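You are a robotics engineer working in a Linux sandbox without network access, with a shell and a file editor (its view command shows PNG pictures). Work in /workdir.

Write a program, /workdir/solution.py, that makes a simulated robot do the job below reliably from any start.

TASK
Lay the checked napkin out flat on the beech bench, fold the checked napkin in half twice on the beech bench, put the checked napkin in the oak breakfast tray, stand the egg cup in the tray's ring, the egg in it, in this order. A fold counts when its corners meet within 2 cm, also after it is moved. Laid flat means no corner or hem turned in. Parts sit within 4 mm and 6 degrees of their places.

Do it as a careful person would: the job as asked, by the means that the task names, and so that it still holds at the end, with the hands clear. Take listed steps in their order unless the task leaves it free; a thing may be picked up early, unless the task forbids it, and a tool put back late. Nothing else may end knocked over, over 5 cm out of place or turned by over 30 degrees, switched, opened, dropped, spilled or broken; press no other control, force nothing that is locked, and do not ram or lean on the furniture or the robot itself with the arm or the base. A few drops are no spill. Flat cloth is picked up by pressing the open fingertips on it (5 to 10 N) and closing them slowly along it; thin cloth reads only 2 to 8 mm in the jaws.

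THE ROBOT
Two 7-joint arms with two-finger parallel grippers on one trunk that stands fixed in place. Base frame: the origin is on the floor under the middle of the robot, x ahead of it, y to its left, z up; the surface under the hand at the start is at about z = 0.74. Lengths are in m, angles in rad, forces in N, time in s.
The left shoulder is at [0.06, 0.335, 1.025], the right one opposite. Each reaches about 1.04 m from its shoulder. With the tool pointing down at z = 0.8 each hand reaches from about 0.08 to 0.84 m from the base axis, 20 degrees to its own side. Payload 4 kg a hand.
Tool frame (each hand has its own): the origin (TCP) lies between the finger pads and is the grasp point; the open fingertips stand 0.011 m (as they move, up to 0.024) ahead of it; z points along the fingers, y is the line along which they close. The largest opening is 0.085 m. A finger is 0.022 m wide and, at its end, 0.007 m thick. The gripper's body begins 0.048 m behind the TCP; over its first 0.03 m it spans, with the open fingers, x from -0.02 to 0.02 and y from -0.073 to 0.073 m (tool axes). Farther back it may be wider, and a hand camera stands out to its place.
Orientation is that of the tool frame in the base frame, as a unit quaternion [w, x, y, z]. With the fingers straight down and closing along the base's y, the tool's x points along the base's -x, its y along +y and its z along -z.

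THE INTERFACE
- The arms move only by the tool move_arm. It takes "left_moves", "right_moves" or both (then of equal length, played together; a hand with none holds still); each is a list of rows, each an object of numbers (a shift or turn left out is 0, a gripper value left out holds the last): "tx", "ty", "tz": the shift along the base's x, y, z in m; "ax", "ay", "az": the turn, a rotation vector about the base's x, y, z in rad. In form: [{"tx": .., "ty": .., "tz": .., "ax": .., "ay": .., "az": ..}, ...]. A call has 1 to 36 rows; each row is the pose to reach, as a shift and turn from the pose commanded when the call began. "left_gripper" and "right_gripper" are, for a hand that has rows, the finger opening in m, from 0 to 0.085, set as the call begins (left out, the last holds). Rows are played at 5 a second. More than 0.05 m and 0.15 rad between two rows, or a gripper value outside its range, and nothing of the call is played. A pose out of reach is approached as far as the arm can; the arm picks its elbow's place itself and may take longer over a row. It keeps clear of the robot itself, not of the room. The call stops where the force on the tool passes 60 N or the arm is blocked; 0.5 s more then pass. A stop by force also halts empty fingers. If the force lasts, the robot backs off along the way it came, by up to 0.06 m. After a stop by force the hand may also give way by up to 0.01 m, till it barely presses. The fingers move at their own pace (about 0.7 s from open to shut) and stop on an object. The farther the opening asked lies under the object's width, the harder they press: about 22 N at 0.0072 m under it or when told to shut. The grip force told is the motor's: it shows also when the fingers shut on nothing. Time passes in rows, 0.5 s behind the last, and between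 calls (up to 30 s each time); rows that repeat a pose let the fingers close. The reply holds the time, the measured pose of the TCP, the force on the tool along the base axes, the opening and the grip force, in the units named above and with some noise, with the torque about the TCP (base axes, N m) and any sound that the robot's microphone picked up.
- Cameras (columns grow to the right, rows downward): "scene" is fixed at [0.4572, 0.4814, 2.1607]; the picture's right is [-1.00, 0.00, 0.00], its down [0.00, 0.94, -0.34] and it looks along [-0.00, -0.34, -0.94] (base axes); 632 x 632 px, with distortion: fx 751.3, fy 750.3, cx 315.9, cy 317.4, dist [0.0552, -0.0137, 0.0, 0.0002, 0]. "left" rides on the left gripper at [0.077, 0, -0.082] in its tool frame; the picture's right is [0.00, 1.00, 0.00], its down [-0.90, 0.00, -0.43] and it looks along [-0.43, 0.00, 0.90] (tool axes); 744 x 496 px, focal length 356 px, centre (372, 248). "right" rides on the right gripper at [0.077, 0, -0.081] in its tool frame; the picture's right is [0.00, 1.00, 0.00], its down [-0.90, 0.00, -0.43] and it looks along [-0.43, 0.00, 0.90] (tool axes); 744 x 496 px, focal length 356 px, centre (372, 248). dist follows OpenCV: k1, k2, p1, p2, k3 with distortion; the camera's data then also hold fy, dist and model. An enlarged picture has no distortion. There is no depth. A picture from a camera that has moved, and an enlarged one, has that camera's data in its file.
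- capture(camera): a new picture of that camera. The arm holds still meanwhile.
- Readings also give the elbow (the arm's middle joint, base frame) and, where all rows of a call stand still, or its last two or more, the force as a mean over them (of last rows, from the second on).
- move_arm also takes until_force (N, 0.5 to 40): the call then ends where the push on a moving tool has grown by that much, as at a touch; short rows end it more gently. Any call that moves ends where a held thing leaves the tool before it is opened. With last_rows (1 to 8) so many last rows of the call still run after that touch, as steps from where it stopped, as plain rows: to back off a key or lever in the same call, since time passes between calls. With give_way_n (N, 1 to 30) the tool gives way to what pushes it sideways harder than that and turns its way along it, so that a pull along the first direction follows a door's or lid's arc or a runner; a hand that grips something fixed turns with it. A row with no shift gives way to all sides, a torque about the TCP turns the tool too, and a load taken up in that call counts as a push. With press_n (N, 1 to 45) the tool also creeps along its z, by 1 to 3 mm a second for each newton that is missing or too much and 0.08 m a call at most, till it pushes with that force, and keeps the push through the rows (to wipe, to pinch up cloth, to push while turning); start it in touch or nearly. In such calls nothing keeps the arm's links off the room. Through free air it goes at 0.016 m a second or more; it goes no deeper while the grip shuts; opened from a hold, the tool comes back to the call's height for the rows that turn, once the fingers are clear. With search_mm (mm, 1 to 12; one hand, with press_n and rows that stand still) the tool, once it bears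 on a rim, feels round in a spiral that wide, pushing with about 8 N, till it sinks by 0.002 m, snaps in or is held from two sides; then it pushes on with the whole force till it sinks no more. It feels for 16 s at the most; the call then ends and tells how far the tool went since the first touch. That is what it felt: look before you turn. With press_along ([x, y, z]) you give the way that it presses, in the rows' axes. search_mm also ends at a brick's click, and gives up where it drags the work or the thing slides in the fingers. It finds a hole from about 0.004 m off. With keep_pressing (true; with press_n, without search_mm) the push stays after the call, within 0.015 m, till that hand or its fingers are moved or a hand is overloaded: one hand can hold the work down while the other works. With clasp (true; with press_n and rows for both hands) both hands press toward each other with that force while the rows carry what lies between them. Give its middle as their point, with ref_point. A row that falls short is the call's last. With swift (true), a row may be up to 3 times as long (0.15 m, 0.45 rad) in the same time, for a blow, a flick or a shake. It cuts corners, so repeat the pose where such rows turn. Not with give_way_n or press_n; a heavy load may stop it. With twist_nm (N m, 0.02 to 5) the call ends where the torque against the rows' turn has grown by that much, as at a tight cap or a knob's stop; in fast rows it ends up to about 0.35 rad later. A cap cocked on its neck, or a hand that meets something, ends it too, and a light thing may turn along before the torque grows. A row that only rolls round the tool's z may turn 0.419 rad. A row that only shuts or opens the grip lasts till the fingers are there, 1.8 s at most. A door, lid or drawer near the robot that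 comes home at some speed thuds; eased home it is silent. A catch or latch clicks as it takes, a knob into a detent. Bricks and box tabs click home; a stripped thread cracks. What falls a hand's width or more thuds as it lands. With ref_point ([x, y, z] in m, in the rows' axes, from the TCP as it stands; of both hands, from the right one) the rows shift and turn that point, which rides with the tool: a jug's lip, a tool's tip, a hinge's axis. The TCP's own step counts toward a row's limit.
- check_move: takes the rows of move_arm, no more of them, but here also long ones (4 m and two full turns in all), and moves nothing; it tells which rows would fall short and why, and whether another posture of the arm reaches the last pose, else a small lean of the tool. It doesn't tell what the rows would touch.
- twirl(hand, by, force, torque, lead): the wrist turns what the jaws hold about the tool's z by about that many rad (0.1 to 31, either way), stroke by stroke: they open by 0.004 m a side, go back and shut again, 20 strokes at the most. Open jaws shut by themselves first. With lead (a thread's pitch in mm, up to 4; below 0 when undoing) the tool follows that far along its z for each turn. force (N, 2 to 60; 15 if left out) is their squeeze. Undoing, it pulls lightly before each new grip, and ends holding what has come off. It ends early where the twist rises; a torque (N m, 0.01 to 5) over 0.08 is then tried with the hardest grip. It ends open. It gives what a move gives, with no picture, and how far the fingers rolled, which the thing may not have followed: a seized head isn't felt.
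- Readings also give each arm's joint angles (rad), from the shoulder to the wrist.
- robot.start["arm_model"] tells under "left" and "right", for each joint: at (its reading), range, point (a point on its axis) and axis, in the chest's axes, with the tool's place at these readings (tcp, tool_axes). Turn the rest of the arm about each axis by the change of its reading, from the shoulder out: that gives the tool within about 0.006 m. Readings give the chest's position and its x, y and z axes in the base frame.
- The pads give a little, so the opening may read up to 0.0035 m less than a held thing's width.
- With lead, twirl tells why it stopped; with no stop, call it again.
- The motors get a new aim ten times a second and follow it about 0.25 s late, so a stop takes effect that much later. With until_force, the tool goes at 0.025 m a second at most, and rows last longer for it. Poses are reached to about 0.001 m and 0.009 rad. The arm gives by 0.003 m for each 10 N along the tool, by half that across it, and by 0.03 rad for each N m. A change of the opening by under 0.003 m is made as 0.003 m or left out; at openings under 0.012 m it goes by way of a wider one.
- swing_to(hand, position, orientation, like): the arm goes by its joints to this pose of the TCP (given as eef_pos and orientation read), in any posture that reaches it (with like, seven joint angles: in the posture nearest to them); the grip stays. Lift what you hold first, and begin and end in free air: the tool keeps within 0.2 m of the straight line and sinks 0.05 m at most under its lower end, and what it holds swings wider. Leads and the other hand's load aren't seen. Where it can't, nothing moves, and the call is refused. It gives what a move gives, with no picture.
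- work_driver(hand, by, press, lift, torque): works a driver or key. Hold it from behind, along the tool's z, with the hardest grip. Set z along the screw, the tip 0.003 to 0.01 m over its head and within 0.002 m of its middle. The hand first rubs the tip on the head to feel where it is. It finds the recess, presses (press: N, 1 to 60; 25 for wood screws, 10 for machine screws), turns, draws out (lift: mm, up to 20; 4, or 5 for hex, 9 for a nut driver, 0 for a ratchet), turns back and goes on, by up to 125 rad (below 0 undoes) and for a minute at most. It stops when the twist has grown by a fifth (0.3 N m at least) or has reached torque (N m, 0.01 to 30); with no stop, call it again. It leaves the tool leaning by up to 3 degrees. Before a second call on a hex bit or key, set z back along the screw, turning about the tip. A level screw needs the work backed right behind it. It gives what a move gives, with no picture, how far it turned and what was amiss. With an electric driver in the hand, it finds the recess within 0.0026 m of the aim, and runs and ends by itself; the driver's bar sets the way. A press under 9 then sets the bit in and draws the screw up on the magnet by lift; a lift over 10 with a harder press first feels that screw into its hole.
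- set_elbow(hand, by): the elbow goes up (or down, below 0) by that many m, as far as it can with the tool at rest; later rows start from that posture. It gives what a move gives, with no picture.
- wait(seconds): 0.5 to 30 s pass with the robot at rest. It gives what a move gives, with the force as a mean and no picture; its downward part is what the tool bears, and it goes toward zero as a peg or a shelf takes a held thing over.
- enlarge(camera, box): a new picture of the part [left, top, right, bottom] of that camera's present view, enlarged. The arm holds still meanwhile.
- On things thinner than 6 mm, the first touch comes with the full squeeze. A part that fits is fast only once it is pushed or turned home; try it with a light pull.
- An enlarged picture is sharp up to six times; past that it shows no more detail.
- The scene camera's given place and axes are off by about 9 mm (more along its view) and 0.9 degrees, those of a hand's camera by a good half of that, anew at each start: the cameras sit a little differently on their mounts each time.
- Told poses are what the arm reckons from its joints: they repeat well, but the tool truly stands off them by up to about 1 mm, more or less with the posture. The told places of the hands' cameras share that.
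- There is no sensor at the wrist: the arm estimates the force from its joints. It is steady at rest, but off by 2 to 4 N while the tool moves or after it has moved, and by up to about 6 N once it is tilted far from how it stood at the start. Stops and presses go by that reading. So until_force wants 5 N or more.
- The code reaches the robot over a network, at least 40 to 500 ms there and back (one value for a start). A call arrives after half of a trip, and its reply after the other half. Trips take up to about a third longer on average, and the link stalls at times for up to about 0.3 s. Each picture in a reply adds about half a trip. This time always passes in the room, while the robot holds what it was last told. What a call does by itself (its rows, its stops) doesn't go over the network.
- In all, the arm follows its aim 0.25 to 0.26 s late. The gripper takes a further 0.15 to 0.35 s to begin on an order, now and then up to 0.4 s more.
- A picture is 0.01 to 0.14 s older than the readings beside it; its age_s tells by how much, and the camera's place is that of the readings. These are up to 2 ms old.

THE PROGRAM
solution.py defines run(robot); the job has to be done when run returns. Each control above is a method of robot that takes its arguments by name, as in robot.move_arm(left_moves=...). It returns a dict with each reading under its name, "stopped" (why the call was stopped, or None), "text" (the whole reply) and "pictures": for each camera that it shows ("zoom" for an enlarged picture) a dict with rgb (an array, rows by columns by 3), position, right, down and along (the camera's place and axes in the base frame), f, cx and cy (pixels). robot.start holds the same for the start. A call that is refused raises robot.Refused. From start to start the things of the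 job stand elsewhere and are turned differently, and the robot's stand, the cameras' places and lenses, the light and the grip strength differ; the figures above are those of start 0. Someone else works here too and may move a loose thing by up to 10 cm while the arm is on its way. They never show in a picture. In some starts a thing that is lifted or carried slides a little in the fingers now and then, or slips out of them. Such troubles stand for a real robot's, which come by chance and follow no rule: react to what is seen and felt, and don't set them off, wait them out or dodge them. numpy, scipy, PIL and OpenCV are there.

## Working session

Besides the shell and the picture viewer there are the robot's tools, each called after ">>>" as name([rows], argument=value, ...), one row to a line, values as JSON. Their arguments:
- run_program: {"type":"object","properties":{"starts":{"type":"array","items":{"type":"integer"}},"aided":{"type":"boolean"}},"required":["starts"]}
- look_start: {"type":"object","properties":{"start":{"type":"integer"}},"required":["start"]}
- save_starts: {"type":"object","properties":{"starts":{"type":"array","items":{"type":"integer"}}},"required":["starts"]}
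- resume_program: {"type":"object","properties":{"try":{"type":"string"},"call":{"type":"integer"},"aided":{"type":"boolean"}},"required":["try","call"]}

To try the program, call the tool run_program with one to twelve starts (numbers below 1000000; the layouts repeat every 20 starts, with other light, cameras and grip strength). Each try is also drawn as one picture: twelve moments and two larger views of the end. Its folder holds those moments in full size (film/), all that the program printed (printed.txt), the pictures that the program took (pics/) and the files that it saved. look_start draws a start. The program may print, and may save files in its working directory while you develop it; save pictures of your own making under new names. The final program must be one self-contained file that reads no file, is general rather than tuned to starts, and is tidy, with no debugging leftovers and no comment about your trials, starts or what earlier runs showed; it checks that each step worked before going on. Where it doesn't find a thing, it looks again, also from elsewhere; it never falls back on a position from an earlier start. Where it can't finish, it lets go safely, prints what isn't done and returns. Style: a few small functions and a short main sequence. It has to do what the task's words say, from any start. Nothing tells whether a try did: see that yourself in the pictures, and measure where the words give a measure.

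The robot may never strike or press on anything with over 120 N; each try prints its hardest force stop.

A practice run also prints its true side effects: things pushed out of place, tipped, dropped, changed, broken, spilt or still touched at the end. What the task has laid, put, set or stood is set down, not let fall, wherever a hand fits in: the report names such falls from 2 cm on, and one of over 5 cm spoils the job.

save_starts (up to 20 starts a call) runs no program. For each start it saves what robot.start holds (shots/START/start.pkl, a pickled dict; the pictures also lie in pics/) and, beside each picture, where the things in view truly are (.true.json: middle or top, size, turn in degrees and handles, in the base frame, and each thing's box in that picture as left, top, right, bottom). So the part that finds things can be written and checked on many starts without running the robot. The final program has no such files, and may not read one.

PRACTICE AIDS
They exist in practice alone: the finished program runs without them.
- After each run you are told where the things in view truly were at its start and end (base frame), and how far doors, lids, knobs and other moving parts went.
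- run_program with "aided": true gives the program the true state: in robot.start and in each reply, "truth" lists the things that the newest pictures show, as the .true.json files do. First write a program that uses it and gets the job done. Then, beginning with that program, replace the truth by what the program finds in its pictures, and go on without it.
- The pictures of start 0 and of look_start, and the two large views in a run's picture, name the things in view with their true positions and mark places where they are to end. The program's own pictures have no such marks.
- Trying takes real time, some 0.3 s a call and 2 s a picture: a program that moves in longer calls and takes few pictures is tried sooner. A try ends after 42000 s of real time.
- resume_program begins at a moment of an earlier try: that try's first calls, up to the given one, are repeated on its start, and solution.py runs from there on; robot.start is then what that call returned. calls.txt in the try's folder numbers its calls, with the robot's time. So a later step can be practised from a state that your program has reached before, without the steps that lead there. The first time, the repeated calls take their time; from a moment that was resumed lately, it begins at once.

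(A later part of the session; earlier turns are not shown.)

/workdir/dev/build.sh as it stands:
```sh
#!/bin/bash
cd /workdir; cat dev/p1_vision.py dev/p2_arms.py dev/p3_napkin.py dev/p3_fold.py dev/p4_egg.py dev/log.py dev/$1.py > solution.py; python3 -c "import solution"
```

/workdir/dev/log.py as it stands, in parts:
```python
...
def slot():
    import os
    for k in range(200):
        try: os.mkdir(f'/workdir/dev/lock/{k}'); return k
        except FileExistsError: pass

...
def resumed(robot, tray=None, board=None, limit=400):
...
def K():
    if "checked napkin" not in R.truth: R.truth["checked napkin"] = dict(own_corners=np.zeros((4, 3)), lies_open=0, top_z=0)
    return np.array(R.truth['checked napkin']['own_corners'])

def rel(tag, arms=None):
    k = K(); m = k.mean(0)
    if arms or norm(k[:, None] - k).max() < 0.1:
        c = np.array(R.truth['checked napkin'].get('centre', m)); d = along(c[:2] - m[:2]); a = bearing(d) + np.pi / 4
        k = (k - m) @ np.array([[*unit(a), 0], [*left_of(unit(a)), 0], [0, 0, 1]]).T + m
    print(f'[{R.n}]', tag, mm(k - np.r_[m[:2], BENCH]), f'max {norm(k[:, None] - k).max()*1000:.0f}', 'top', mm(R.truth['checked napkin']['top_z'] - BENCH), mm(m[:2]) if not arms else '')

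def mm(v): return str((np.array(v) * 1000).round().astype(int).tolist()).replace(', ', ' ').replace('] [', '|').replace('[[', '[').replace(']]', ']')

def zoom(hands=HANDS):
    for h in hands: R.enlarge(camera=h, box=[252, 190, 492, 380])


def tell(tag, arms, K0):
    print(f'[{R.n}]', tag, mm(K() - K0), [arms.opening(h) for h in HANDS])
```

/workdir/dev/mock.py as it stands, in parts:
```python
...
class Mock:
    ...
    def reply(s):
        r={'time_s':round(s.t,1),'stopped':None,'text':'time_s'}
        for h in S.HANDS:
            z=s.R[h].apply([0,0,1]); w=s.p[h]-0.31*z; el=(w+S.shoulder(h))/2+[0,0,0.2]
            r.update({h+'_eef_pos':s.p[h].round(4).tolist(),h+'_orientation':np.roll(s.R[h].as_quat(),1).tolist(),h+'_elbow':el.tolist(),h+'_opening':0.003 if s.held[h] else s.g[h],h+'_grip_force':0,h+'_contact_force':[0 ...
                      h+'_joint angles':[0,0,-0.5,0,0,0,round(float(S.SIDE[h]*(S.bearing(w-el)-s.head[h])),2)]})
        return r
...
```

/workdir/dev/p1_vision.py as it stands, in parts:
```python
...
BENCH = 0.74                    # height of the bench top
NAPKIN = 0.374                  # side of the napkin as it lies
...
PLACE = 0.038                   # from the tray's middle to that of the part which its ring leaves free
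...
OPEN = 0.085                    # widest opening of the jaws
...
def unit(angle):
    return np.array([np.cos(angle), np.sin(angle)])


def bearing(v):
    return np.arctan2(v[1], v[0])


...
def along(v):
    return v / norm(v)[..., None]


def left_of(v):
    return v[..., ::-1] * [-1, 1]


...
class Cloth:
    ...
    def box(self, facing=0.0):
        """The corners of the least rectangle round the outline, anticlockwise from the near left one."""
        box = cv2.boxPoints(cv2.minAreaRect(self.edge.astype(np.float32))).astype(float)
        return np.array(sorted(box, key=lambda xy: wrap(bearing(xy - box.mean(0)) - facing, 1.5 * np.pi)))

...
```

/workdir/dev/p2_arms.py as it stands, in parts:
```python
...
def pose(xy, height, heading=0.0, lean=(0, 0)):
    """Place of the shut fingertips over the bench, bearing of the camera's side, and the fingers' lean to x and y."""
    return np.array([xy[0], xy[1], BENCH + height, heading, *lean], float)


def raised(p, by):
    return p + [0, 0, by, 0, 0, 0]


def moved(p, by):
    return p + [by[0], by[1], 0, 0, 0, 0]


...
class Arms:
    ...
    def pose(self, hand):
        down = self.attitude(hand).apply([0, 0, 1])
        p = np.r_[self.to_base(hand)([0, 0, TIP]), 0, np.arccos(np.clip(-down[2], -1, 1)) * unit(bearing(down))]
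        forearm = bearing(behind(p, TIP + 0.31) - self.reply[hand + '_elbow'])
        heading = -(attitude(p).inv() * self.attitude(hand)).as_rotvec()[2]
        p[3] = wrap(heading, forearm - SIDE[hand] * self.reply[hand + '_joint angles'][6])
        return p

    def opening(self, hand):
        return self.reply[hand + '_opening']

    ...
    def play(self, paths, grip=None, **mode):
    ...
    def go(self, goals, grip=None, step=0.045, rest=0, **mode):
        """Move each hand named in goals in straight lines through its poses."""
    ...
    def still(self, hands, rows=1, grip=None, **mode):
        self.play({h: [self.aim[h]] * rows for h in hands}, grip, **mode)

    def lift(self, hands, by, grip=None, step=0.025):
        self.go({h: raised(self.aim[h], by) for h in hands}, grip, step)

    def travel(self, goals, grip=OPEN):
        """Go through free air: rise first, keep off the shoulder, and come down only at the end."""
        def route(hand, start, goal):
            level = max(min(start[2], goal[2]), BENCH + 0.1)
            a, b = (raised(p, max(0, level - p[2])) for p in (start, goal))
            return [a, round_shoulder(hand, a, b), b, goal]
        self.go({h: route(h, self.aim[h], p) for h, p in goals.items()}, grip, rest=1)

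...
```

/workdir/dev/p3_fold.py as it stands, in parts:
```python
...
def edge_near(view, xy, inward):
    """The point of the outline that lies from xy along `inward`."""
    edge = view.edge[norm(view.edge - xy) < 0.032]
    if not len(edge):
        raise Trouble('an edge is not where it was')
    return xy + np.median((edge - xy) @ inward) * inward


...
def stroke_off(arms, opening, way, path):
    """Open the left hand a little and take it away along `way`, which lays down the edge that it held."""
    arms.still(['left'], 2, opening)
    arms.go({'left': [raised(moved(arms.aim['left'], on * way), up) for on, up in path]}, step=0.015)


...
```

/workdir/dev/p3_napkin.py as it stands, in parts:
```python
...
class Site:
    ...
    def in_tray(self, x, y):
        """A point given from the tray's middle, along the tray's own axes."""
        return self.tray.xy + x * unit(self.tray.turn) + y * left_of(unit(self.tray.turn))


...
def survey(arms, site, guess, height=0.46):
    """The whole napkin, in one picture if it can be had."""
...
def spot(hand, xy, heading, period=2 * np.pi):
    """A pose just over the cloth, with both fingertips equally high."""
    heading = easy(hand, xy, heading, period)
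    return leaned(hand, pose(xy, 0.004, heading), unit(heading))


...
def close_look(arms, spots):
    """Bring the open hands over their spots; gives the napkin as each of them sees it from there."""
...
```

>>> resume_program(try="065_start100", call=100, aided=true)

```text
start 100: the program ran to its end; ended at 317 s after 51 calls; force stops 0; side effects: none; picture: runs/157_start100/film.png
truly, at the start (base frame, m): checked napkin middle [0.657, -0.38, 0.758], its own corners [[0.707, -0.352, 0.74], [0.75, -0.432, 0.742], [0.629, -0.442, 0.74], [0.566, -0.248, 0.741]], 27% lying open; beech bench top [0.685, 0.14, 0.74], turned -90.0 degrees; oak breakfast tray top [0.543, 0.32, 0.746], turned -90.0 degrees; egg cup middle [0.405, -0.386, 0.771], turned 0.0 degrees; boiled egg middle [0.405, -0.296, 0.777], turned 0.0 degrees; egg board middle [0.405, -0.341, 0.752], turned 0.0 degrees; oak breakfast tray middle [0.505, 0.32, 0.751], turned -90.0 degrees
truly, at the end (base frame, m): checked napkin middle [0.52, 0.31, 0.749], its own corners [[0.423, 0.226, 0.749], [0.424, 0.227, 0.75], [0.401, 0.28, 0.747], [0.423, 0.225, 0.747]], 28% lying open; beech bench top [0.685, 0.14, 0.74], turned -90.0 degrees; oak breakfast tray top [0.543, 0.319, 0.746], turned -90.0 degrees; egg cup middle [0.405, -0.386, 0.771], turned 0.0 degrees; boiled egg middle [0.405, -0.296, 0.777], turned 0.0 degrees; oak breakfast tray middle [0.505, 0.319, 0.751], turned -90.0 degrees; egg board middle [0.405, -0.341, 0.752], turned 0.0 degrees
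0.06
[5] t=227 seen 0.99 m0.83 [370 378 374 373] h0.78 | 1.0 [377 370 375 374] 0.745 tray [502 321] 0.014 [0.505, 0.32, 0.751]
FOLD 1 box [190 299] fill 0.98 match [None, 0.91, 0.57, None] pairs [2, 3] [454 -153 6|450 210 26|450 210 24|454 -154 3]
[485 -91 32] [-0.   0.3] [-31 -63 3|-31 -62 6|-29 -7 42|-28 -2 47] -154
[485 -133 29] [-0.    0.15] [-31 -21 3|-31 -20 7|-28 -5 40|-28 1 44] -154
[37] t=290 seen 0.25 FOLD 2 box [194 190] fill 0.96 match [0.38, 0.87, 0.09, 0.56] pairs [9] [453 -153 3|453 -151 4|451 -147 6|454 -154 1]
carried
[51] t=317 seen 0.28 TRAY box [219 219] fill 0.83 match [0.12, 0.56, 0.07, 0.21] pairs [59] [423 226 9|424 227 10|401 280 7|423 225 7]
```

>>> resume_program(try="065_start80", call=97, aided=true)

```text
start 80: the program ran to its end; ended at 325 s after 51 calls; force stops 0; side effects: none; picture: runs/158_start80/film.png
truly, at the start (base frame, m): checked napkin middle [0.657, -0.38, 0.758], its own corners [[0.707, -0.352, 0.74], [0.75, -0.432, 0.742], [0.629, -0.442, 0.74], [0.566, -0.248, 0.741]], 27% lying open; beech bench top [0.685, 0.14, 0.74], turned -90.0 degrees; oak breakfast tray top [0.543, 0.32, 0.746], turned -90.0 degrees; egg cup middle [0.405, -0.386, 0.771], turned 0.0 degrees; boiled egg middle [0.405, -0.296, 0.777], turned 0.0 degrees; egg board middle [0.405, -0.341, 0.752], turned 0.0 degrees; oak breakfast tray middle [0.505, 0.32, 0.751], turned -90.0 degrees
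truly, at the end (base frame, m): checked napkin middle [0.534, 0.294, 0.751], its own corners [[0.438, 0.21, 0.762], [0.437, 0.207, 0.747], [0.441, 0.206, 0.747], [0.431, 0.252, 0.755]], 26% lying open; beech bench top [0.685, 0.14, 0.74], turned -90.0 degrees; oak breakfast tray top [0.543, 0.319, 0.746], turned -90.0 degrees; egg cup middle [0.405, -0.386, 0.771], turned 0.0 degrees; boiled egg middle [0.405, -0.296, 0.777], turned 0.0 degrees; oak breakfast tray middle [0.505, 0.319, 0.751], turned -90.0 degrees; egg board middle [0.405, -0.341, 0.752], turned 0.0 degrees
0.06
[5] t=232 seen 0.99 m0.62 [372 364 370 373] h0.77 | 0.98 [374 365 364 370] 0.753 tray [506 321] 0.007 [0.505, 0.32, 0.751]
FOLD 1 box [190 299] fill 0.98 match [None, 0.83, 0.46, None] pairs [6, 9] [459 216 16|455 -143 1|460 -150 1|464 214 14]
[488 -92 32] [0.  0.3] [-28 -58 1|-33 -51 1|-34 -2 44|-26 0 46] -150
[488 -131 28] [-0.    0.16] [-28 -19 1|-33 -12 1|-33 0 41|-26 1 42] -150
[37] t=296 seen 0.26 FOLD 2 box [195 191] fill 0.96 match [0.35, 0.13, 0.39, 0.8] pairs [23] [456 -143 23|455 -147 1|459 -150 1|460 -142 23]
carried
[51] t=325 seen 0.28 TRAY box [206 215] fill 0.87 match [0.24, 0.24, 0.27, 0.18] pairs [48] [438 210 22|437 207 7|441 206 7|431 252 15]
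```

>>> resume_program(try="151_start89", call=106, aided=true)

```text
start 89: the program ran to its end; ended at 318 s after 31 calls; force stops 0; side effects: none; picture: runs/159_start89/film.png
truly, at the start (base frame, m): checked napkin middle [0.645, -0.366, 0.758], its own corners [[0.687, -0.331, 0.741], [0.738, -0.406, 0.743], [0.624, -0.445, 0.74], [0.543, -0.239, 0.741]], 31% lying open; beech bench top [0.635, 0.09, 0.74], turned -90.0 degrees; oak breakfast tray top [0.493, 0.27, 0.746], turned -90.0 degrees; egg cup middle [0.345, -0.441, 0.771], turned 4.0 degrees; boiled egg middle [0.344, -0.361, 0.777], turned -2.0 degrees; egg board middle [0.343, -0.406, 0.752], turned -2.0 degrees; oak breakfast tray middle [0.455, 0.27, 0.751], turned -90.0 degrees
truly, at the end (base frame, m): checked napkin middle [0.49, 0.272, 0.748], its own corners [[0.407, 0.178, 0.748], [0.403, 0.176, 0.749], [0.403, 0.179, 0.75], [0.407, 0.178, 0.747]], 26% lying open; beech bench top [0.635, 0.09, 0.74], turned -90.0 degrees; oak breakfast tray top [0.493, 0.27, 0.746], turned -90.0 degrees; egg cup middle [0.345, -0.441, 0.771], turned 4.0 degrees; boiled egg middle [0.344, -0.361, 0.777], turned -2.0 degrees; oak breakfast tray middle [0.455, 0.27, 0.751], turned -90.0 degrees; egg board middle [0.343, -0.406, 0.752], turned -2.0 degrees
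0.06
FOLD 1 box [191 304] fill 0.98 match [None, 0.92, 0.57, None] pairs [4, 6] [411 -204 5|403 165 25|407 164 21|411 -205 1]
[440 -140 32] [-0.01  0.3 ] [-29 -65 1|-29 -64 5|-30 -7 41|-26 -2 46] -205
[442 -191 28] [-0.    0.15] [-31 -14 1|-31 -13 5|-31 -7 38|-27 0 42] -205
[17] t=286 seen 0.26 FOLD 2 box [197 195] fill 0.96 match [0.25, 0.68, 0.37, 0.12] pairs [6] [411 -205 2|408 -210 2|410 -208 4|411 -205 1]
carried
[31] t=318 seen 0.27 TRAY box [199 204] fill 0.93 match [0.15, 0.62, 0.02, 0.24] pairs [5] [407 178 8|403 176 9|403 179 10|407 178 7]
```

>>> resume_program(try="152_start114", call=86, aided=true)

```text
start 114: the program ran to its end; ended at 250 s after 31 calls; force stops 0; side effects: none; picture: runs/160_start114/film.png
truly, at the start (base frame, m): checked napkin middle [0.579, -0.349, 0.758], its own corners [[0.608, -0.276, 0.745], [0.68, -0.346, 0.743], [0.608, -0.473, 0.741], [0.411, -0.302, 0.741]], 30% lying open; beech bench top [0.585, 0.19, 0.74], turned -90.0 degrees; oak breakfast tray top [0.443, 0.37, 0.746], turned -90.0 degrees; egg cup middle [0.299, -0.333, 0.771], turned -8.0 degrees; boiled egg middle [0.312, -0.244, 0.777], turned -8.0 degrees; egg board middle [0.305, -0.288, 0.752], turned -8.0 degrees; oak breakfast tray middle [0.405, 0.37, 0.751], turned -90.0 degrees
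truly, at the end (base frame, m): checked napkin middle [0.438, 0.37, 0.748], its own corners [[0.354, 0.279, 0.748], [0.349, 0.274, 0.747], [0.349, 0.278, 0.749], [0.354, 0.278, 0.747]], 25% lying open; beech bench top [0.585, 0.19, 0.74], turned -90.0 degrees; oak breakfast tray top [0.443, 0.37, 0.746], turned -90.0 degrees; egg cup middle [0.299, -0.333, 0.771], turned -8.0 degrees; boiled egg middle [0.312, -0.244, 0.777], turned -8.0 degrees; oak breakfast tray middle [0.405, 0.37, 0.751], turned -90.0 degrees; egg board middle [0.305, -0.288, 0.752], turned -8.0 degrees
0.06
FOLD 1 box [189 305] fill 0.98 match [None, 0.93, 0.69, None] pairs [2, 7] [345 -103 1|344 268 26|347 264 21|346 -105 1]
[374 -41 32] [0.01 0.3 ] [-28 -64 1|-28 -62 1|-28 -13 47|-27 0 48] -105
[373 -91 27] [-0.    0.15] [-26 -15 1|-26 -14 2|-28 -11 44|-27 2 43] -106
[17] t=224 seen 0.26 FOLD 2 box [197 196] fill 0.96 match [0.06, 0.51, 0.3, 0.52] pairs [20] [346 -104 2|342 -124 1|344 -118 4|346 -105 1]
carried
[31] t=250 seen 0.27 TRAY box [196 202] fill 0.95 match [0.11, 0.39, 0.27, 0.12] pairs [7] [354 279 8|349 274 7|349 278 9|354 278 7]
```

```bash
cd /workdir; python3 dev/lp.py 4 -5,-4,-3,-2,-1 380; cat dev/lp.py
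```

```text
"""lp.py nruns idx,idx,.. [w] : the middle of some of the last pictures of the last runs"""
import glob, sys
from PIL import Image
nr=int(sys.argv[1]); idx=eval('['+sys.argv[2]+']'); w=int(sys.argv[3]) if len(sys.argv)>3 else 280
runs=sorted(glob.glob('runs/*'))[-nr:]
W=Image.new('RGB',(w*len(idx),w*nr))
for a,r in enumerate(runs):
    fs=sorted(glob.glob(r+'/pics/*.png'))
    for b,i in enumerate(idx):
        if -i>len(fs): continue
        im=Image.open(fs[i]).convert('RGB')
        if 'zoom' not in fs[i]: im=im.crop((172,0,572,400))
        W.paste(im.resize((w,w)).point(lambda v:min(255,int(v*1.3))),(w*b,w*a))
W.save('/tmp/a.png')
```

View /tmp/a.png

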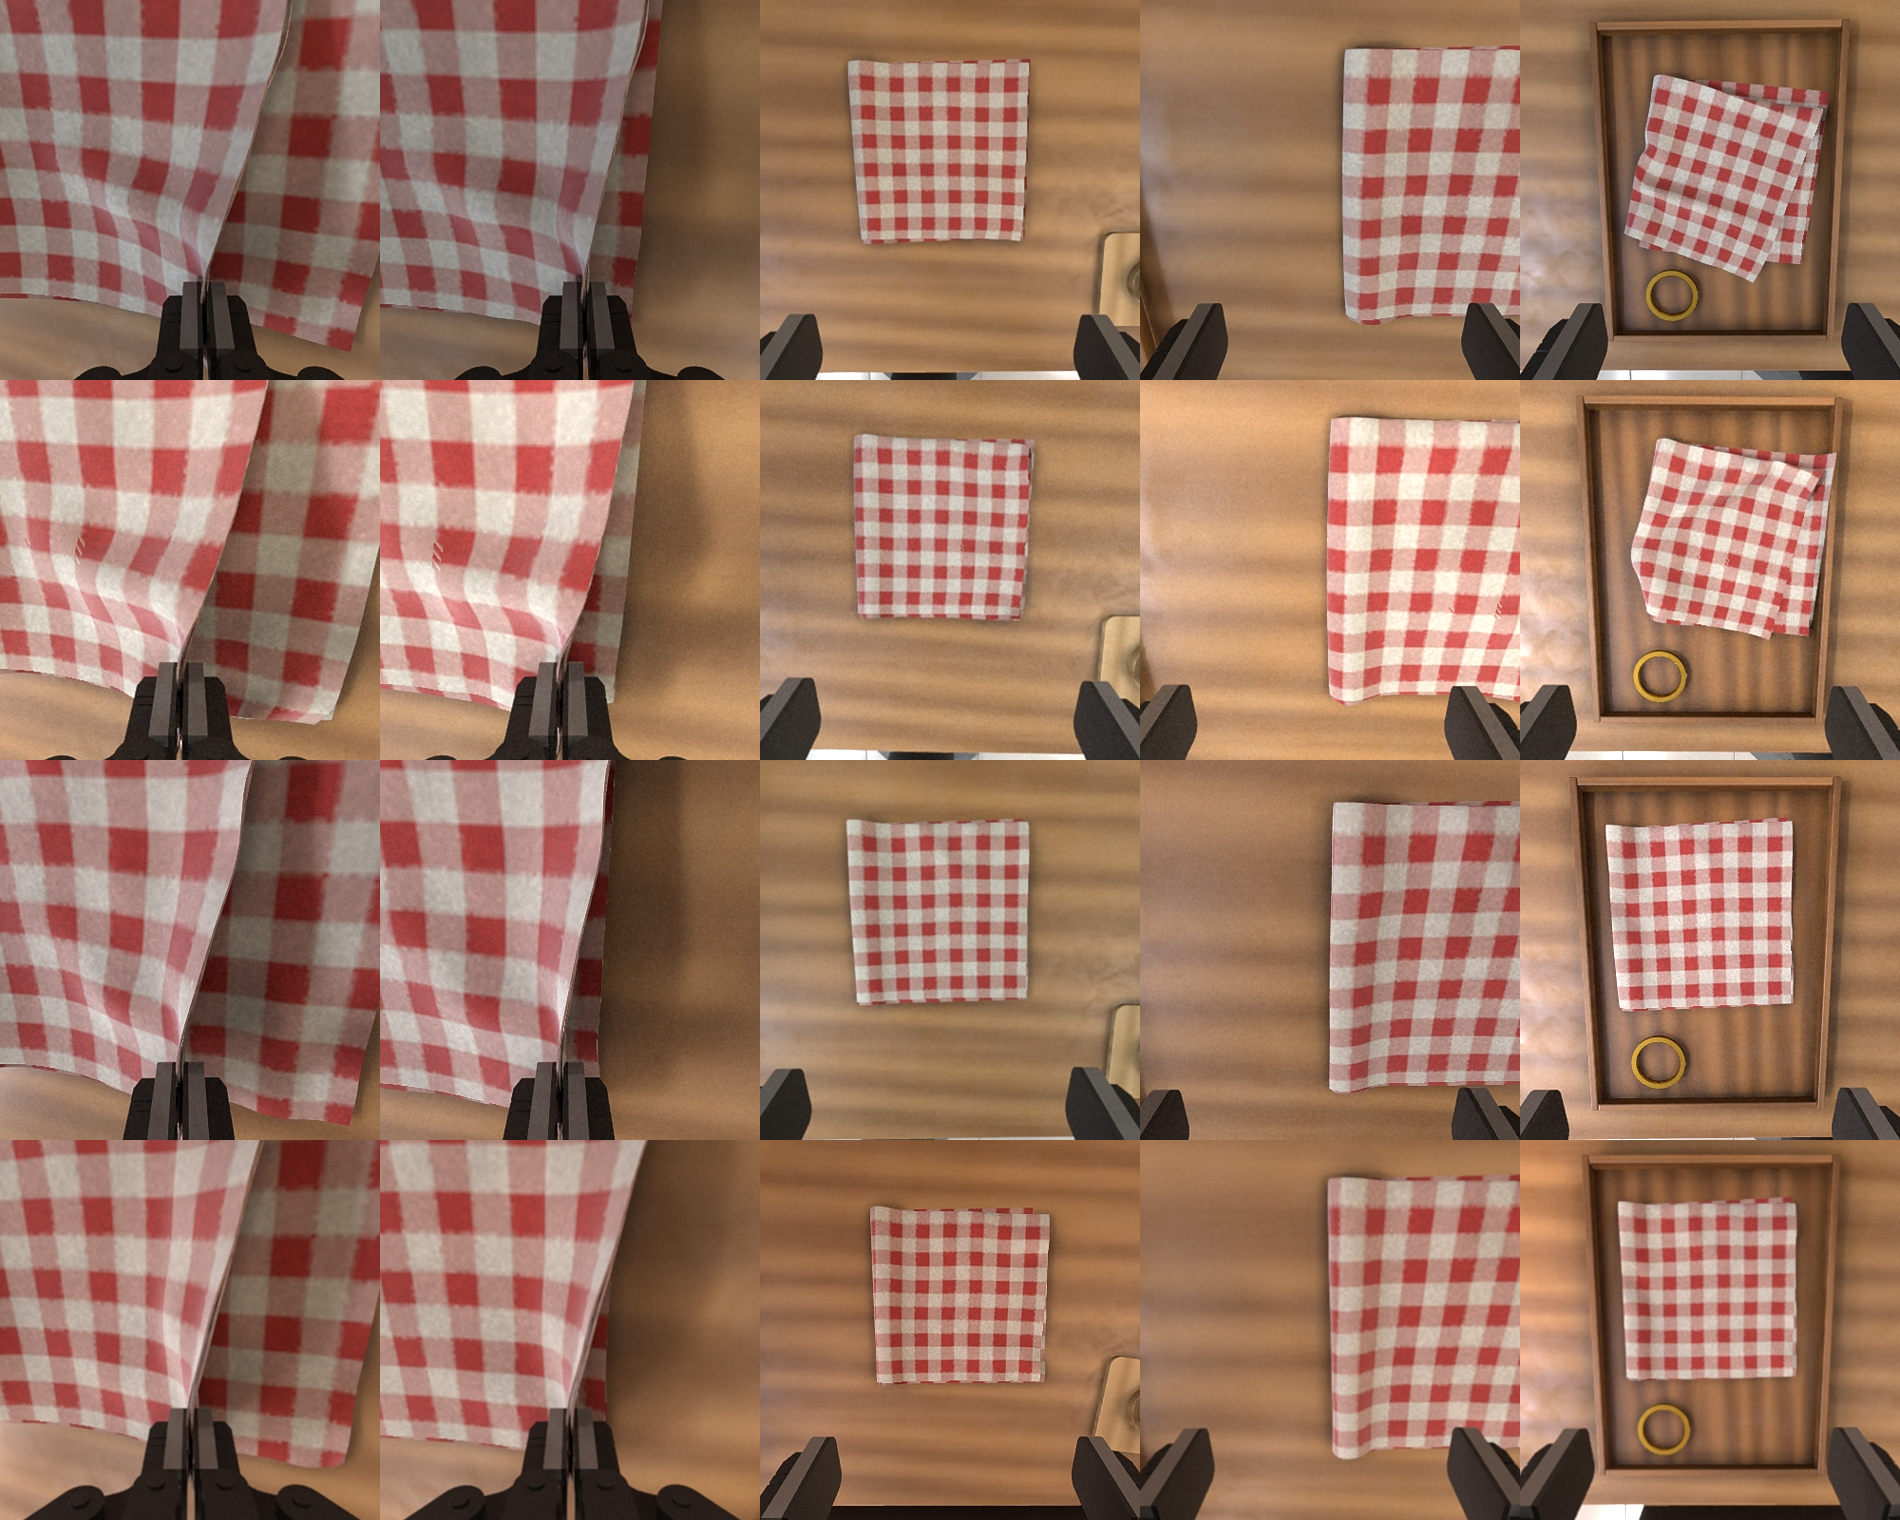

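```bash
cd /workdir; cat dev/x36.py; grep -l "keep_pressing" dev/x*.py; for f in dev/x2[0-9].py dev/x3[0-3].py; do echo "== $f"; grep -n "^def \|lean" $f | head -8 | cut -c1-200; done; tail -22 runs/157_start100/calls.txt | cut -c1-120; tail -22 runs/159_start89/calls.txt | cut -c1-100 | head -10
```

```text
def run(robot):
    n = slot(); arms, site = resumed(robot)
    wide, lean, fixed, gap = [(0.043, 0.1, 1, 0.004), (0.052, 0.08, 0, 0.004), (0.056, 0.08, 1, 0.004)][n // 2]; print('variant', wide, lean, fixed, gap)
    cloth = survey(arms, site, site.in_tray(PLACE, -0.39), 0.26); K0 = K(); rel('before')
    near_left, _, _, far_left = cloth.box()
    way, into = left_of(along(far_left - near_left)), left_of(unit(site.tray.turn))
    p = spot('left', (near_left + far_left) / 2, bearing(far_left - near_left))
    p[:2] = edge_near(close_look(arms, {'left': p})['left'], p[:2], -way) - (wide / 2 - gap) * way
    p[4:] -= lean * way; p[2] += 0.004
    arms.travel({'left': raised(p, 0.03)}, wide); arms.go({'left': p}); arms.still(['left'], 4, press_n=9); zoom(['left'])
    steps = np.linspace(wide, 0, 4)[1:]
    for k, o in enumerate(steps):
        arms.play({'left': [moved(arms.aim['left'], -s * fixed * wide / 6 * way) for s in (0.5, 1)]}, o, press_n=9)
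        zoom(['left'])
    tell('shut', arms, K0)
    arms.go({'left': raised(arms.aim['left'], 0.012)}, 0.0)
    end = pose(site.in_tray(PLACE, NAPKIN / 4 - 0.018), 0.016, site.tray.turn, -0.2 * into)
    arms.go({'left': raised(moved(p, 0.02 * way), 0.04)}, step=0.025); zoom(['left']); rel('up'); print(arms.opening('left'))
    arms.go({'left': [raised(moved(end, -0.03 * into), 0.034), end]}, step=0.025)
    stroke_off(arms, 0.016, into, [(0.008, 0.004), (0.022, 0.03), (0.022, 0.08)])
    survey(arms, site, site.in_tray(PLACE, 0), 0.26); R.enlarge(camera='left', box=[222, 0, 522, 300]); rel('in tray')
== dev/x20.py
2:def order(cloth):
5:def idx(xy):
8:def run(robot):
25:    lean = 1.2
26:    z = np.array([0, np.sin(lean), -np.cos(lean)]); x = np.array([0, np.cos(lean), np.sin(lean)])
27:    g = np.r_[kk + 0.025 * z + 0.01 * x, np.pi / 2, 0, lean]
== dev/x21.py
2:def idx(xy):
5:def lower_tip(xy, b, lean, opening, heading, h=0.0015):
7:    z = np.r_[np.sin(lean) * b, -np.cos(lean)]; up = np.r_[np.cos(lean) * b, np.sin(lean)]
8:    tip = np.r_[xy, BENCH + h + 0.007 * np.sin(lean)]
9:    return np.r_[tip + opening / 2 * up + 0.013 * (opening / OPEN) ** 3 * z, heading, lean * b]
11:def run(robot):
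19:    k = fr.xy; head = bearing(-e); lean = 0.95; op = 0.05
22:    T = lambda s, a, h=0.0015: lower_tip(k + s * e + a * b, b, lean, op, head, h)
== dev/x22.py
2:def idx(xy):
5:def run(robot):
== dev/x23.py
2:def run(robot):
== dev/x24.py
2:def run(robot):
== dev/x25.py
2:def run(robot):
6:    for lean, roll in ((1.1, -np.pi / 2), (1.3, 0)):
11:            rows = [arms.row('right', pose((x, y), 0.026, yaw + roll, lean * unit(yaw))) for x in xs]
17:        print(lean, yaw, line)
== dev/x26.py
2:def run(robot):
== dev/x27.py
2:def run(robot):
== dev/x28.py
2:def run(robot):
24:    for u, h, lean in path:
25:        arms.go({'right': pose(a + u * b, h, head, lean * b)}, step=0.025, rest=1); arms.look('left')
== dev/x29.py
2:def run(robot):
18:    lean = (1.3, 1.0)[v % 2]
19:    arms.go({'right': [pose(p[:2] - 0.02 * b, 0.06, 0, b), pose(p[:2] + 0.04 * b, 0.15, 0, b), pose(p[:2] + 0.15 * b, 0.24, 0, lean * b)]}, step=0.025, rest=2); arms.look('right'); rel('hangs', arm
21:    arms.go({'right': pose(goal + 0.15 * b, 0.22, 0, lean * b)}, step=0.03, rest=2); arms.look('left'); print(mm(K() - arms.aim['right'][:3]))
22:    for u, h, l in ((0.145, 0.165, lean), (0.1, 0.125, lean), (0.05, 0.075, 1.1), (0.012, 0.032, 0.9), (0, 0.018, 0.8)):
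== dev/x30.py
2:def run(robot):
24:    for u, h, lean in path:
25:        arms.go({'left': pose(a + u * b, h, head, lean * b)}, step=0.025, rest=1)
== dev/x31.py
2:def run(robot):
24:    arms.go({'left': [pose(a + u * b, h, head, lean * b) for u, h, lean in path]}, step=0.025, rest=1); zoom(['left'])
== dev/x32.py
2:def run(robot):
14:    for u, h, lean, side in path:
15:        arms.go({'left': pose(a + u * b + side * e, h, head, lean * b)}, step=0.025); trace(u)
== dev/x33.py
2:def run(robot):
130 280.4 s move_arm
131 280.5 s capture
132 281.5 s move_arm
133 281.5 s capture
134 282.9 s move_arm
135 285.1 s move_arm
136 289.5 s move_arm
137 289.5 s capture
138 293.3 s move_arm
139 293.4 s capture
140 295.8 s move_arm
141 296.6 s move_arm
142 297.9 s move_arm
143 299.1 s move_arm
144 300.4 s move_arm
145 305.9 s move_arm
146 306.7 s move_arm
147 310.7 s move_arm
148 312.2 s move_arm
149 314.2 s move_arm
150 317.3 s move_arm
151 317.4 s capture
116 275.1 s move_arm
117 275.4 s capture
118 276.9 s move_arm
119 277.1 s capture
120 278.9 s move_arm
121 281.1 s move_arm
122 286.2 s move_arm
123 286.5 s capture
124 290.7 s move_arm
125 290.9 s capture
```

```bash
cd /workdir; cat > dev/x37.py <<'EOF'

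def lower_tip(xy, b, lean, opening, heading, h=0.0005):
    z = np.r_[np.sin(lean) * b, -np.cos(lean)]; up = np.r_[np.cos(lean) * b, np.sin(lean)]
    tip = np.r_[xy, BENCH + h + 0.007 * np.sin(lean)]
    return np.r_[tip + opening / 2 * up + 0.013 * (opening / OPEN) ** 3 * z, heading, lean * b]

VAR = [('narrow', 0.02, 0), ('narrow', 0.024, 1), ('lean', 0.9, 0.015, 0), ('lean', 0.9, 0.018, 1)]
def run(robot):
    n = slot(); arms, site = resumed(robot); v = VAR[n % len(VAR)]; print('variant', v)
    cloth = survey(arms, site, site.in_tray(PLACE, -0.39), 0.26); K0 = K(); rel('before')
    near_left, _, _, far_left = cloth.box()
    way, into = left_of(along(far_left - near_left)), left_of(unit(site.tray.turn))
    p = spot('left', (near_left + far_left) / 2, bearing(far_left - near_left))
    nose = edge_near(close_look(arms, {'left': p})['left'], p[:2], -way)
    if v[0] == 'narrow':
        wide, fixed = v[1:]; p[:2] = nose - (wide / 2 - 0.004) * way; p[2] += 0.004
        arms.travel({'left': raised(p, 0.03)}, wide); arms.go({'left': p}); arms.still(['left'], 4, press_n=9); zoom(['left'])
        for o in np.linspace(wide, 0, 3)[1:]:
            arms.play({'left': [moved(arms.aim['left'], -s * fixed * wide / 4 * way) for s in (0.5, 1)]}, o, press_n=9); zoom(['left'])
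        lean = 0
    else:
        lean, push, pin = v[1:]; w = 0.036
        T = lambda d, o=w, h=0.0005: lower_tip(nose - d * way, -way, lean, o, p[3], h)
        arms.travel({'left': raised(T(-0.012), 0.04)}, w)
        if pin:
            q = pose(nose - 0.05 * way - 0.045 * unit(p[3]), 0.008, 0, 0.3 * way)
            arms.travel({'right': raised(q, 0.03)}, 0.0); arms.go({'right': q}); arms.still(['right'], 3, press_n=4)
        arms.go({'left': [T(-0.012), T(push)]}, step=0.008, rest=1); zoom(['left']); print(arms.reply['left_contact_force'])
        arms.go({'left': T(push + 0.003, 0.018, 0.002)}, 0.018, rest=1); zoom(['left'])
        arms.go({'left': T(push + 0.005, 0.002, 0.004)}, 0.0, rest=2); zoom(['left'])
        if pin: arms.lift(['right'], 0.06)
    tell('shut', arms, K0); p = arms.aim['left']
    end = pose(site.in_tray(PLACE, NAPKIN / 4 - 0.013), 0.016 + 0.008 * (lean > 0), site.tray.turn, -(0.5 if lean else 0.2) * into)
    arms.go({'left': np.r_[p[:2] + 0.02 * way, BENCH + 0.046, p[3:]]}, 0.0, step=0.02); zoom(['left']); rel('up'); print(arms.opening('left'))
    arms.go({'left': [raised(moved(end, -0.03 * into), 0.03), end]}, step=0.025)
    stroke_off(arms, 0.016, into, [(0.008, 0.004), (0.022, 0.03), (0.022, 0.08)])
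    survey(arms, site, site.in_tray(PLACE, 0), 0.26); rel('in tray')
EOF
dev/build.sh x37; rm -rf dev/lock; mkdir dev/lock
```

```text
(no output)
```

>>> resume_program(try="157_start100", call=137, aided=true)

```text
start 100: the program ran to its end; ended at 324 s after 25 calls; force stops 0; side effects: none; picture: runs/161_start100/film.png
truly, at the start (base frame, m): checked napkin middle [0.657, -0.38, 0.758], its own corners [[0.707, -0.352, 0.74], [0.75, -0.432, 0.742], [0.629, -0.442, 0.74], [0.566, -0.248, 0.741]], 27% lying open; beech bench top [0.685, 0.14, 0.74], turned -90.0 degrees; oak breakfast tray top [0.543, 0.32, 0.746], turned -90.0 degrees; egg cup middle [0.405, -0.386, 0.771], turned 0.0 degrees; boiled egg middle [0.405, -0.296, 0.777], turned 0.0 degrees; egg board middle [0.405, -0.341, 0.752], turned 0.0 degrees; oak breakfast tray middle [0.505, 0.32, 0.751], turned -90.0 degrees
truly, at the end (base frame, m): checked napkin middle [0.542, -0.05, 0.742], its own corners [[0.455, -0.143, 0.743], [0.455, -0.141, 0.744], [0.451, -0.134, 0.744], [0.455, -0.144, 0.741]], 26% lying open; beech bench top [0.685, 0.14, 0.74], turned -90.0 degrees; oak breakfast tray top [0.543, 0.319, 0.746], turned -90.0 degrees; egg cup middle [0.405, -0.386, 0.771], turned 0.0 degrees; boiled egg middle [0.405, -0.296, 0.777], turned 0.0 degrees; oak breakfast tray middle [0.505, 0.319, 0.751], turned -90.0 degrees
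variant ('narrow', 0.02, 0)
[6] t=295 seen 0.25 [6] before [-2 0 3|0 0 4|4 2 6|-3 -1 1] max 9 top 13 [453 -151]
[16] shut [1 4 0|1 4 0|0 8 -2|0 4 0] [0.0, 0.0852]
[18] up [-3 -1 3|-1 -1 4|7 3 4|-4 -1 1] max 11 top 14 [454 -140]
0.0
[25] t=324 seen 0.25 [25] in tray [-3 -1 3|-1 -1 4|7 3 4|-4 -1 1] max 11 top 14 [454 -140]
```

>>> resume_program(try="157_start100", call=137, aided=true)

```text
start 100: the program crashed; ended at 308 s after 17 calls; force stops 0; side effects: none; picture: runs/162_start100/film.png
truly, at the start (base frame, m): checked napkin middle [0.657, -0.38, 0.758], its own corners [[0.707, -0.352, 0.74], [0.75, -0.432, 0.742], [0.629, -0.442, 0.74], [0.566, -0.248, 0.741]], 27% lying open; beech bench top [0.685, 0.14, 0.74], turned -90.0 degrees; oak breakfast tray top [0.543, 0.32, 0.746], turned -90.0 degrees; egg cup middle [0.405, -0.386, 0.771], turned 0.0 degrees; boiled egg middle [0.405, -0.296, 0.777], turned 0.0 degrees; egg board middle [0.405, -0.341, 0.752], turned 0.0 degrees; oak breakfast tray middle [0.505, 0.32, 0.751], turned -90.0 degrees
truly, at the end (base frame, m): checked napkin middle [0.542, -0.062, 0.742], its own corners [[0.453, -0.153, 0.743], [0.453, -0.151, 0.744], [0.451, -0.146, 0.745], [0.454, -0.154, 0.741]], 27% lying open; beech bench top [0.685, 0.14, 0.74], turned -90.0 degrees; oak breakfast tray top [0.543, 0.319, 0.746], turned -90.0 degrees; egg cup middle [0.405, -0.386, 0.771], turned 0.0 degrees; boiled egg middle [0.405, -0.296, 0.777], turned 0.0 degrees; oak breakfast tray middle [0.505, 0.319, 0.751], turned -90.0 degrees; egg board middle [0.405, -0.341, 0.752], turned 0.0 degrees
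variant ('narrow', 0.024, 1)
[6] t=295 seen 0.25 [6] before [-2 0 3|0 0 4|4 2 6|-3 -1 1] max 9 top 13 [453 -151]
[16] shut [0 0 0|0 0 0|-1 1 -1|0 0 0] [0.0017, 0.0852]
  [17] ['go'] stopped in row 3 (left hand): the held thing left the tool; the comman []
Traceback (most recent call last):
  File "solution.py", line 1214, in run
    arms.go({'left': np.r_[p[:2] + 0.02 * way, BENCH + 0.046, p[3:]]}, 0.0, step=0.02); zoom(['left']); rel('up'); print(arms.opening('left'))
    ~~~~~~~^^^^^^^^^^^^^^^^^^^^^^^^^^^^^^^^^^^^^^^^^^^^^^^^^^^^^^^^^^^^^^^^^^^^^^^^^^^
  File "solution.py", line 499, in go
    self.play({h: np.stack([np.interp(times, marks, k) for k in way.T], 1) for h, way in ways.items()}, grip, **mode)
    ~~~~~~~~~^^^^^^^^^^^^^^^^^^^^^^^^^^^^^^^^^^^^^^^^^^^^^^^^^^^^^^^^^^^^^^^^^^^^^^^^^^^^^^^^^^^^^^^^^^^^^^^^^^^^^^^^
  File "solution.py", line 485, in play
    raise Trouble(self.reply['stopped'])
<run_path>.Trouble: stopped in row 3 (left hand): the held thing left the tool; the commanded pose is now the measured one
```

>>> resume_program(try="157_start100", call=137, aided=true)

```text
start 100: the program ran to its end; ended at 321 s after 22 calls; force stops 0; side effects: none; picture: runs/163_start100/film.png
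truly, at the start (base frame, m): checked napkin middle [0.657, -0.38, 0.758], its own corners [[0.707, -0.352, 0.74], [0.75, -0.432, 0.742], [0.629, -0.442, 0.74], [0.566, -0.248, 0.741]], 27% lying open; beech bench top [0.685, 0.14, 0.74], turned -90.0 degrees; oak breakfast tray top [0.543, 0.32, 0.746], turned -90.0 degrees; egg cup middle [0.405, -0.386, 0.771], turned 0.0 degrees; boiled egg middle [0.405, -0.296, 0.777], turned 0.0 degrees; egg board middle [0.405, -0.341, 0.752], turned 0.0 degrees; oak breakfast tray middle [0.505, 0.32, 0.751], turned -90.0 degrees
truly, at the end (base frame, m): checked napkin middle [0.542, 0.317, 0.749], its own corners [[0.46, 0.21, 0.75], [0.461, 0.231, 0.749], [0.458, 0.237, 0.75], [0.461, 0.208, 0.748]], 27% lying open; beech bench top [0.685, 0.14, 0.74], turned -90.0 degrees; oak breakfast tray top [0.543, 0.319, 0.746], turned -90.0 degrees; egg cup middle [0.405, -0.386, 0.771], turned 0.0 degrees; boiled egg middle [0.405, -0.296, 0.777], turned 0.0 degrees; oak breakfast tray middle [0.505, 0.319, 0.751], turned -90.0 degrees; egg board middle [0.405, -0.341, 0.752], turned 0.0 degrees
variant ('lean', 0.9, 0.015, 0)
[6] t=295 seen 0.25 [6] before [-2 0 3|0 0 4|4 2 6|-3 -1 1] max 9 top 13 [453 -151]
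[0.7, -0.2, 0.2]
[15] shut [0 -1 0|0 0 0|-1 1 -1|0 -1 0] [0.0024, 0.0852]
[17] up [-9 1 4|7 -2 3|13 1 4|-10 1 2] max 23 top 51 [456 -131]
0.0024
[22] t=321 seen 0.28 [22] in tray [-11 1 10|9 -2 9|16 1 10|-14 0 8] max 29 top 25 [460 221]
```

>>> resume_program(try="157_start100", call=137, aided=true)

```text
start 100: the program ran to its end; ended at 327 s after 26 calls; force stops 0; side effects: none; picture: runs/164_start100/film.png
truly, at the start (base frame, m): checked napkin middle [0.657, -0.38, 0.758], its own corners [[0.707, -0.352, 0.74], [0.75, -0.432, 0.742], [0.629, -0.442, 0.74], [0.566, -0.248, 0.741]], 27% lying open; beech bench top [0.685, 0.14, 0.74], turned -90.0 degrees; oak breakfast tray top [0.543, 0.32, 0.746], turned -90.0 degrees; egg cup middle [0.405, -0.386, 0.771], turned 0.0 degrees; boiled egg middle [0.405, -0.296, 0.777], turned 0.0 degrees; egg board middle [0.405, -0.341, 0.752], turned 0.0 degrees; oak breakfast tray middle [0.505, 0.32, 0.751], turned -90.0 degrees
truly, at the end (base frame, m): checked napkin middle [0.541, 0.317, 0.749], its own corners [[0.458, 0.211, 0.75], [0.46, 0.231, 0.749], [0.457, 0.237, 0.75], [0.459, 0.209, 0.748]], 27% lying open; beech bench top [0.685, 0.14, 0.74], turned -90.0 degrees; oak breakfast tray top [0.543, 0.319, 0.746], turned -90.0 degrees; egg cup middle [0.405, -0.386, 0.771], turned 0.0 degrees; boiled egg middle [0.405, -0.296, 0.777], turned 0.0 degrees; oak breakfast tray middle [0.505, 0.319, 0.751], turned -90.0 degrees; egg board middle [0.405, -0.341, 0.752], turned 0.0 degrees
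variant ('lean', 0.9, 0.018, 1)
[6] t=295 seen 0.25 [6] before [-2 0 3|0 0 4|4 2 6|-3 -1 1] max 9 top 13 [453 -151]
[-0.2, 0.4, 0.6]
[19] shut [-1 -4 0|-1 -3 0|-1 -2 -1|-1 -4 0] [0.0024, 0.0]
[21] up [-9 2 4|7 -2 3|12 0 4|-10 1 2] max 21 top 51 [456 -132]
0.0024
[26] t=327 seen 0.28 [26] in tray [-11 1 10|9 -2 9|15 0 10|-13 0 8] max 28 top 25 [458 222]
```

```bash
cd /workdir; python3 dev/lp.py 4 -5,-4,-3,-2,-1 300
```

```text
(no output)
```

View /tmp/a.png

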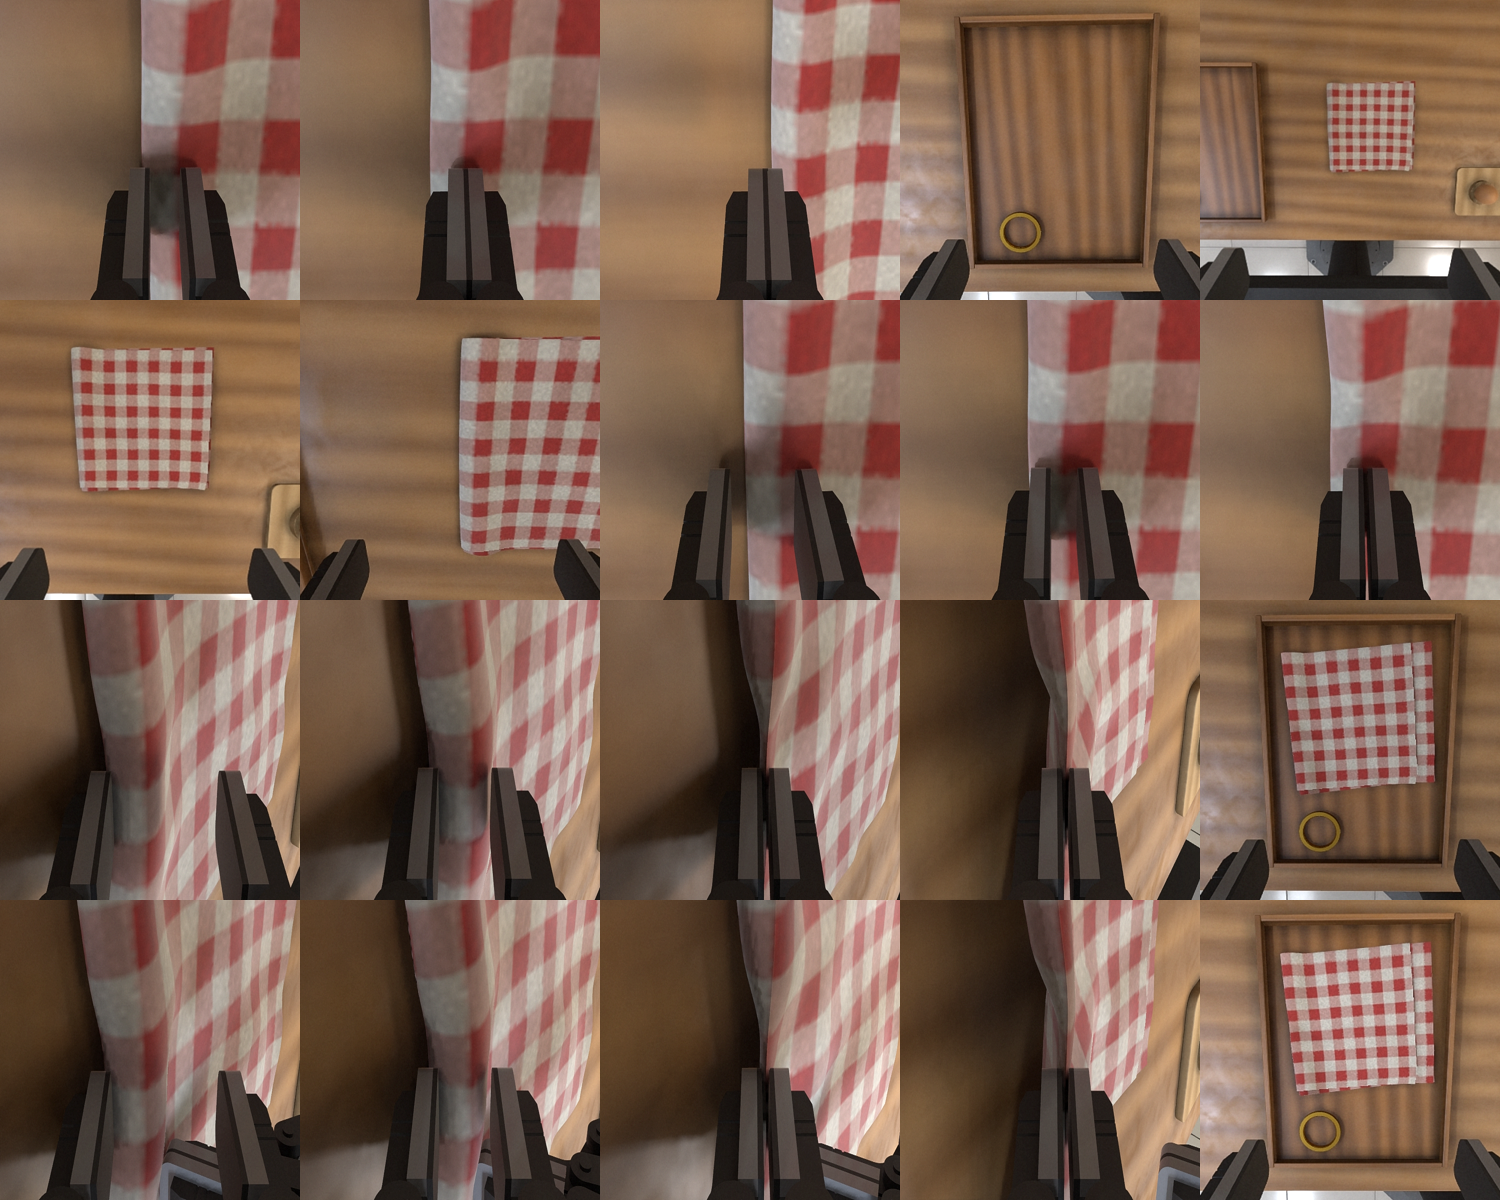

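```bash
cd /workdir; cat > dev/x37.py <<'EOF'

def lower_tip(xy, b, lean, opening, heading, h=0.0005):
    z = np.r_[np.sin(lean) * b, -np.cos(lean)]; up = np.r_[np.cos(lean) * b, np.sin(lean)]
    tip = np.r_[xy, BENCH + h + 0.007 * np.sin(lean)]
    return np.r_[tip + opening / 2 * up + 0.013 * (opening / OPEN) ** 3 * z, heading, lean * b]

VAR = [[(4, 0), (16, 8)], [(4, 0), (12, 9), (26, 7)], [(32, 0)], [(7, 0)]]
def run(robot):
    n = slot(); arms, site = resumed(robot); v = np.array(VAR[n % len(VAR)]) / 1000; print('variant', mm(v))
    cloth = survey(arms, site, site.in_tray(PLACE, -0.39), 0.26); K0 = K(); rel('before')
    near_left, _, _, far_left = cloth.box()
    way, into = left_of(along(far_left - near_left)), left_of(unit(site.tray.turn))
    p = spot('left', (near_left + far_left) / 2, bearing(far_left - near_left))
    nose = edge_near(close_look(arms, {'left': p})['left'], p[:2], -way)
    lean = 0.9; w = 0.036
    T = lambda d, h, o=w: lower_tip(nose - d * way, -way, lean, o, p[3], h + 0.0005)
    arms.travel({'left': raised(T(-0.012, 0), 0.04)}, w)
    arms.go({'left': [T(-0.012, 0), T(-0.012, 0), T(*v[0])]}, step=0.008, rest=1); zoom(['left'])
    arms.go({'left': [T(*x) for x in v]}, step=0.006, rest=1); zoom(['left'])
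    d, h = v[-1]
    arms.go({'left': T(d + 0.003, h + 0.0015, 0.018)}, 0.018, rest=1); zoom(['left'])
    arms.go({'left': T(d + 0.005, h + 0.0035, 0.002)}, 0.0, rest=2); zoom(['left'])
    tell('shut', arms, K0); p = arms.aim['left']
    end = pose(site.in_tray(PLACE, NAPKIN / 4 - 0.013), 0.022, site.tray.turn, -0.7 * into)
    arms.go({'left': np.r_[p[:2] + 0.02 * way, BENCH + 0.046, p[3:]]}, 0.0, step=0.02); rel('up')
    arms.go({'left': [raised(moved(end, -0.03 * into), 0.026), end]}, step=0.025)
    stroke_off(arms, 0.012, into, [(0.012, 0.004), (0.025, 0.02), (0.03, 0.08)])
    survey(arms, site, site.in_tray(PLACE, 0), 0.26); rel('in tray')
EOF
dev/build.sh x37; rm -rf dev/lock; mkdir dev/lock
```

```text
(no output)
```

>>> resume_program(try="157_start100", call=137, aided=true)

```text
start 100: the program ran to its end; ended at 326 s after 25 calls; force stops 0; side effects: none; picture: runs/165_start100/film.png
truly, at the start (base frame, m): checked napkin middle [0.657, -0.38, 0.758], its own corners [[0.707, -0.352, 0.74], [0.75, -0.432, 0.742], [0.629, -0.442, 0.74], [0.566, -0.248, 0.741]], 27% lying open; beech bench top [0.685, 0.14, 0.74], turned -90.0 degrees; oak breakfast tray top [0.543, 0.32, 0.746], turned -90.0 degrees; egg cup middle [0.405, -0.386, 0.771], turned 0.0 degrees; boiled egg middle [0.405, -0.296, 0.777], turned 0.0 degrees; egg board middle [0.405, -0.341, 0.752], turned 0.0 degrees; oak breakfast tray middle [0.505, 0.32, 0.751], turned -90.0 degrees
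truly, at the end (base frame, m): checked napkin middle [0.542, -0.063, 0.743], its own corners [[0.453, -0.153, 0.743], [0.453, -0.151, 0.744], [0.451, -0.147, 0.746], [0.454, -0.154, 0.741]], 26% lying open; beech bench top [0.685, 0.14, 0.74], turned -90.0 degrees; oak breakfast tray top [0.543, 0.319, 0.746], turned -90.0 degrees; egg cup middle [0.405, -0.386, 0.771], turned 0.0 degrees; boiled egg middle [0.405, -0.296, 0.777], turned 0.0 degrees; oak breakfast tray middle [0.505, 0.319, 0.751], turned -90.0 degrees
variant [4 0|16 8]
[6] t=295 seen 0.25 [6] before [-2 0 3|0 0 4|4 2 6|-3 -1 1] max 9 top 13 [453 -151]
[17] shut [0 0 0|0 0 0|0 0 0|0 0 0] [0.0, 0.0852]
[18] up [-2 0 3|0 0 4|4 2 6|-3 -1 1] max 9 top 15 [453 -151]
[25] t=326 seen 0.25 [25] in tray [-2 0 3|0 0 4|4 2 6|-3 -1 1] max 9 top 15 [453 -151]
```

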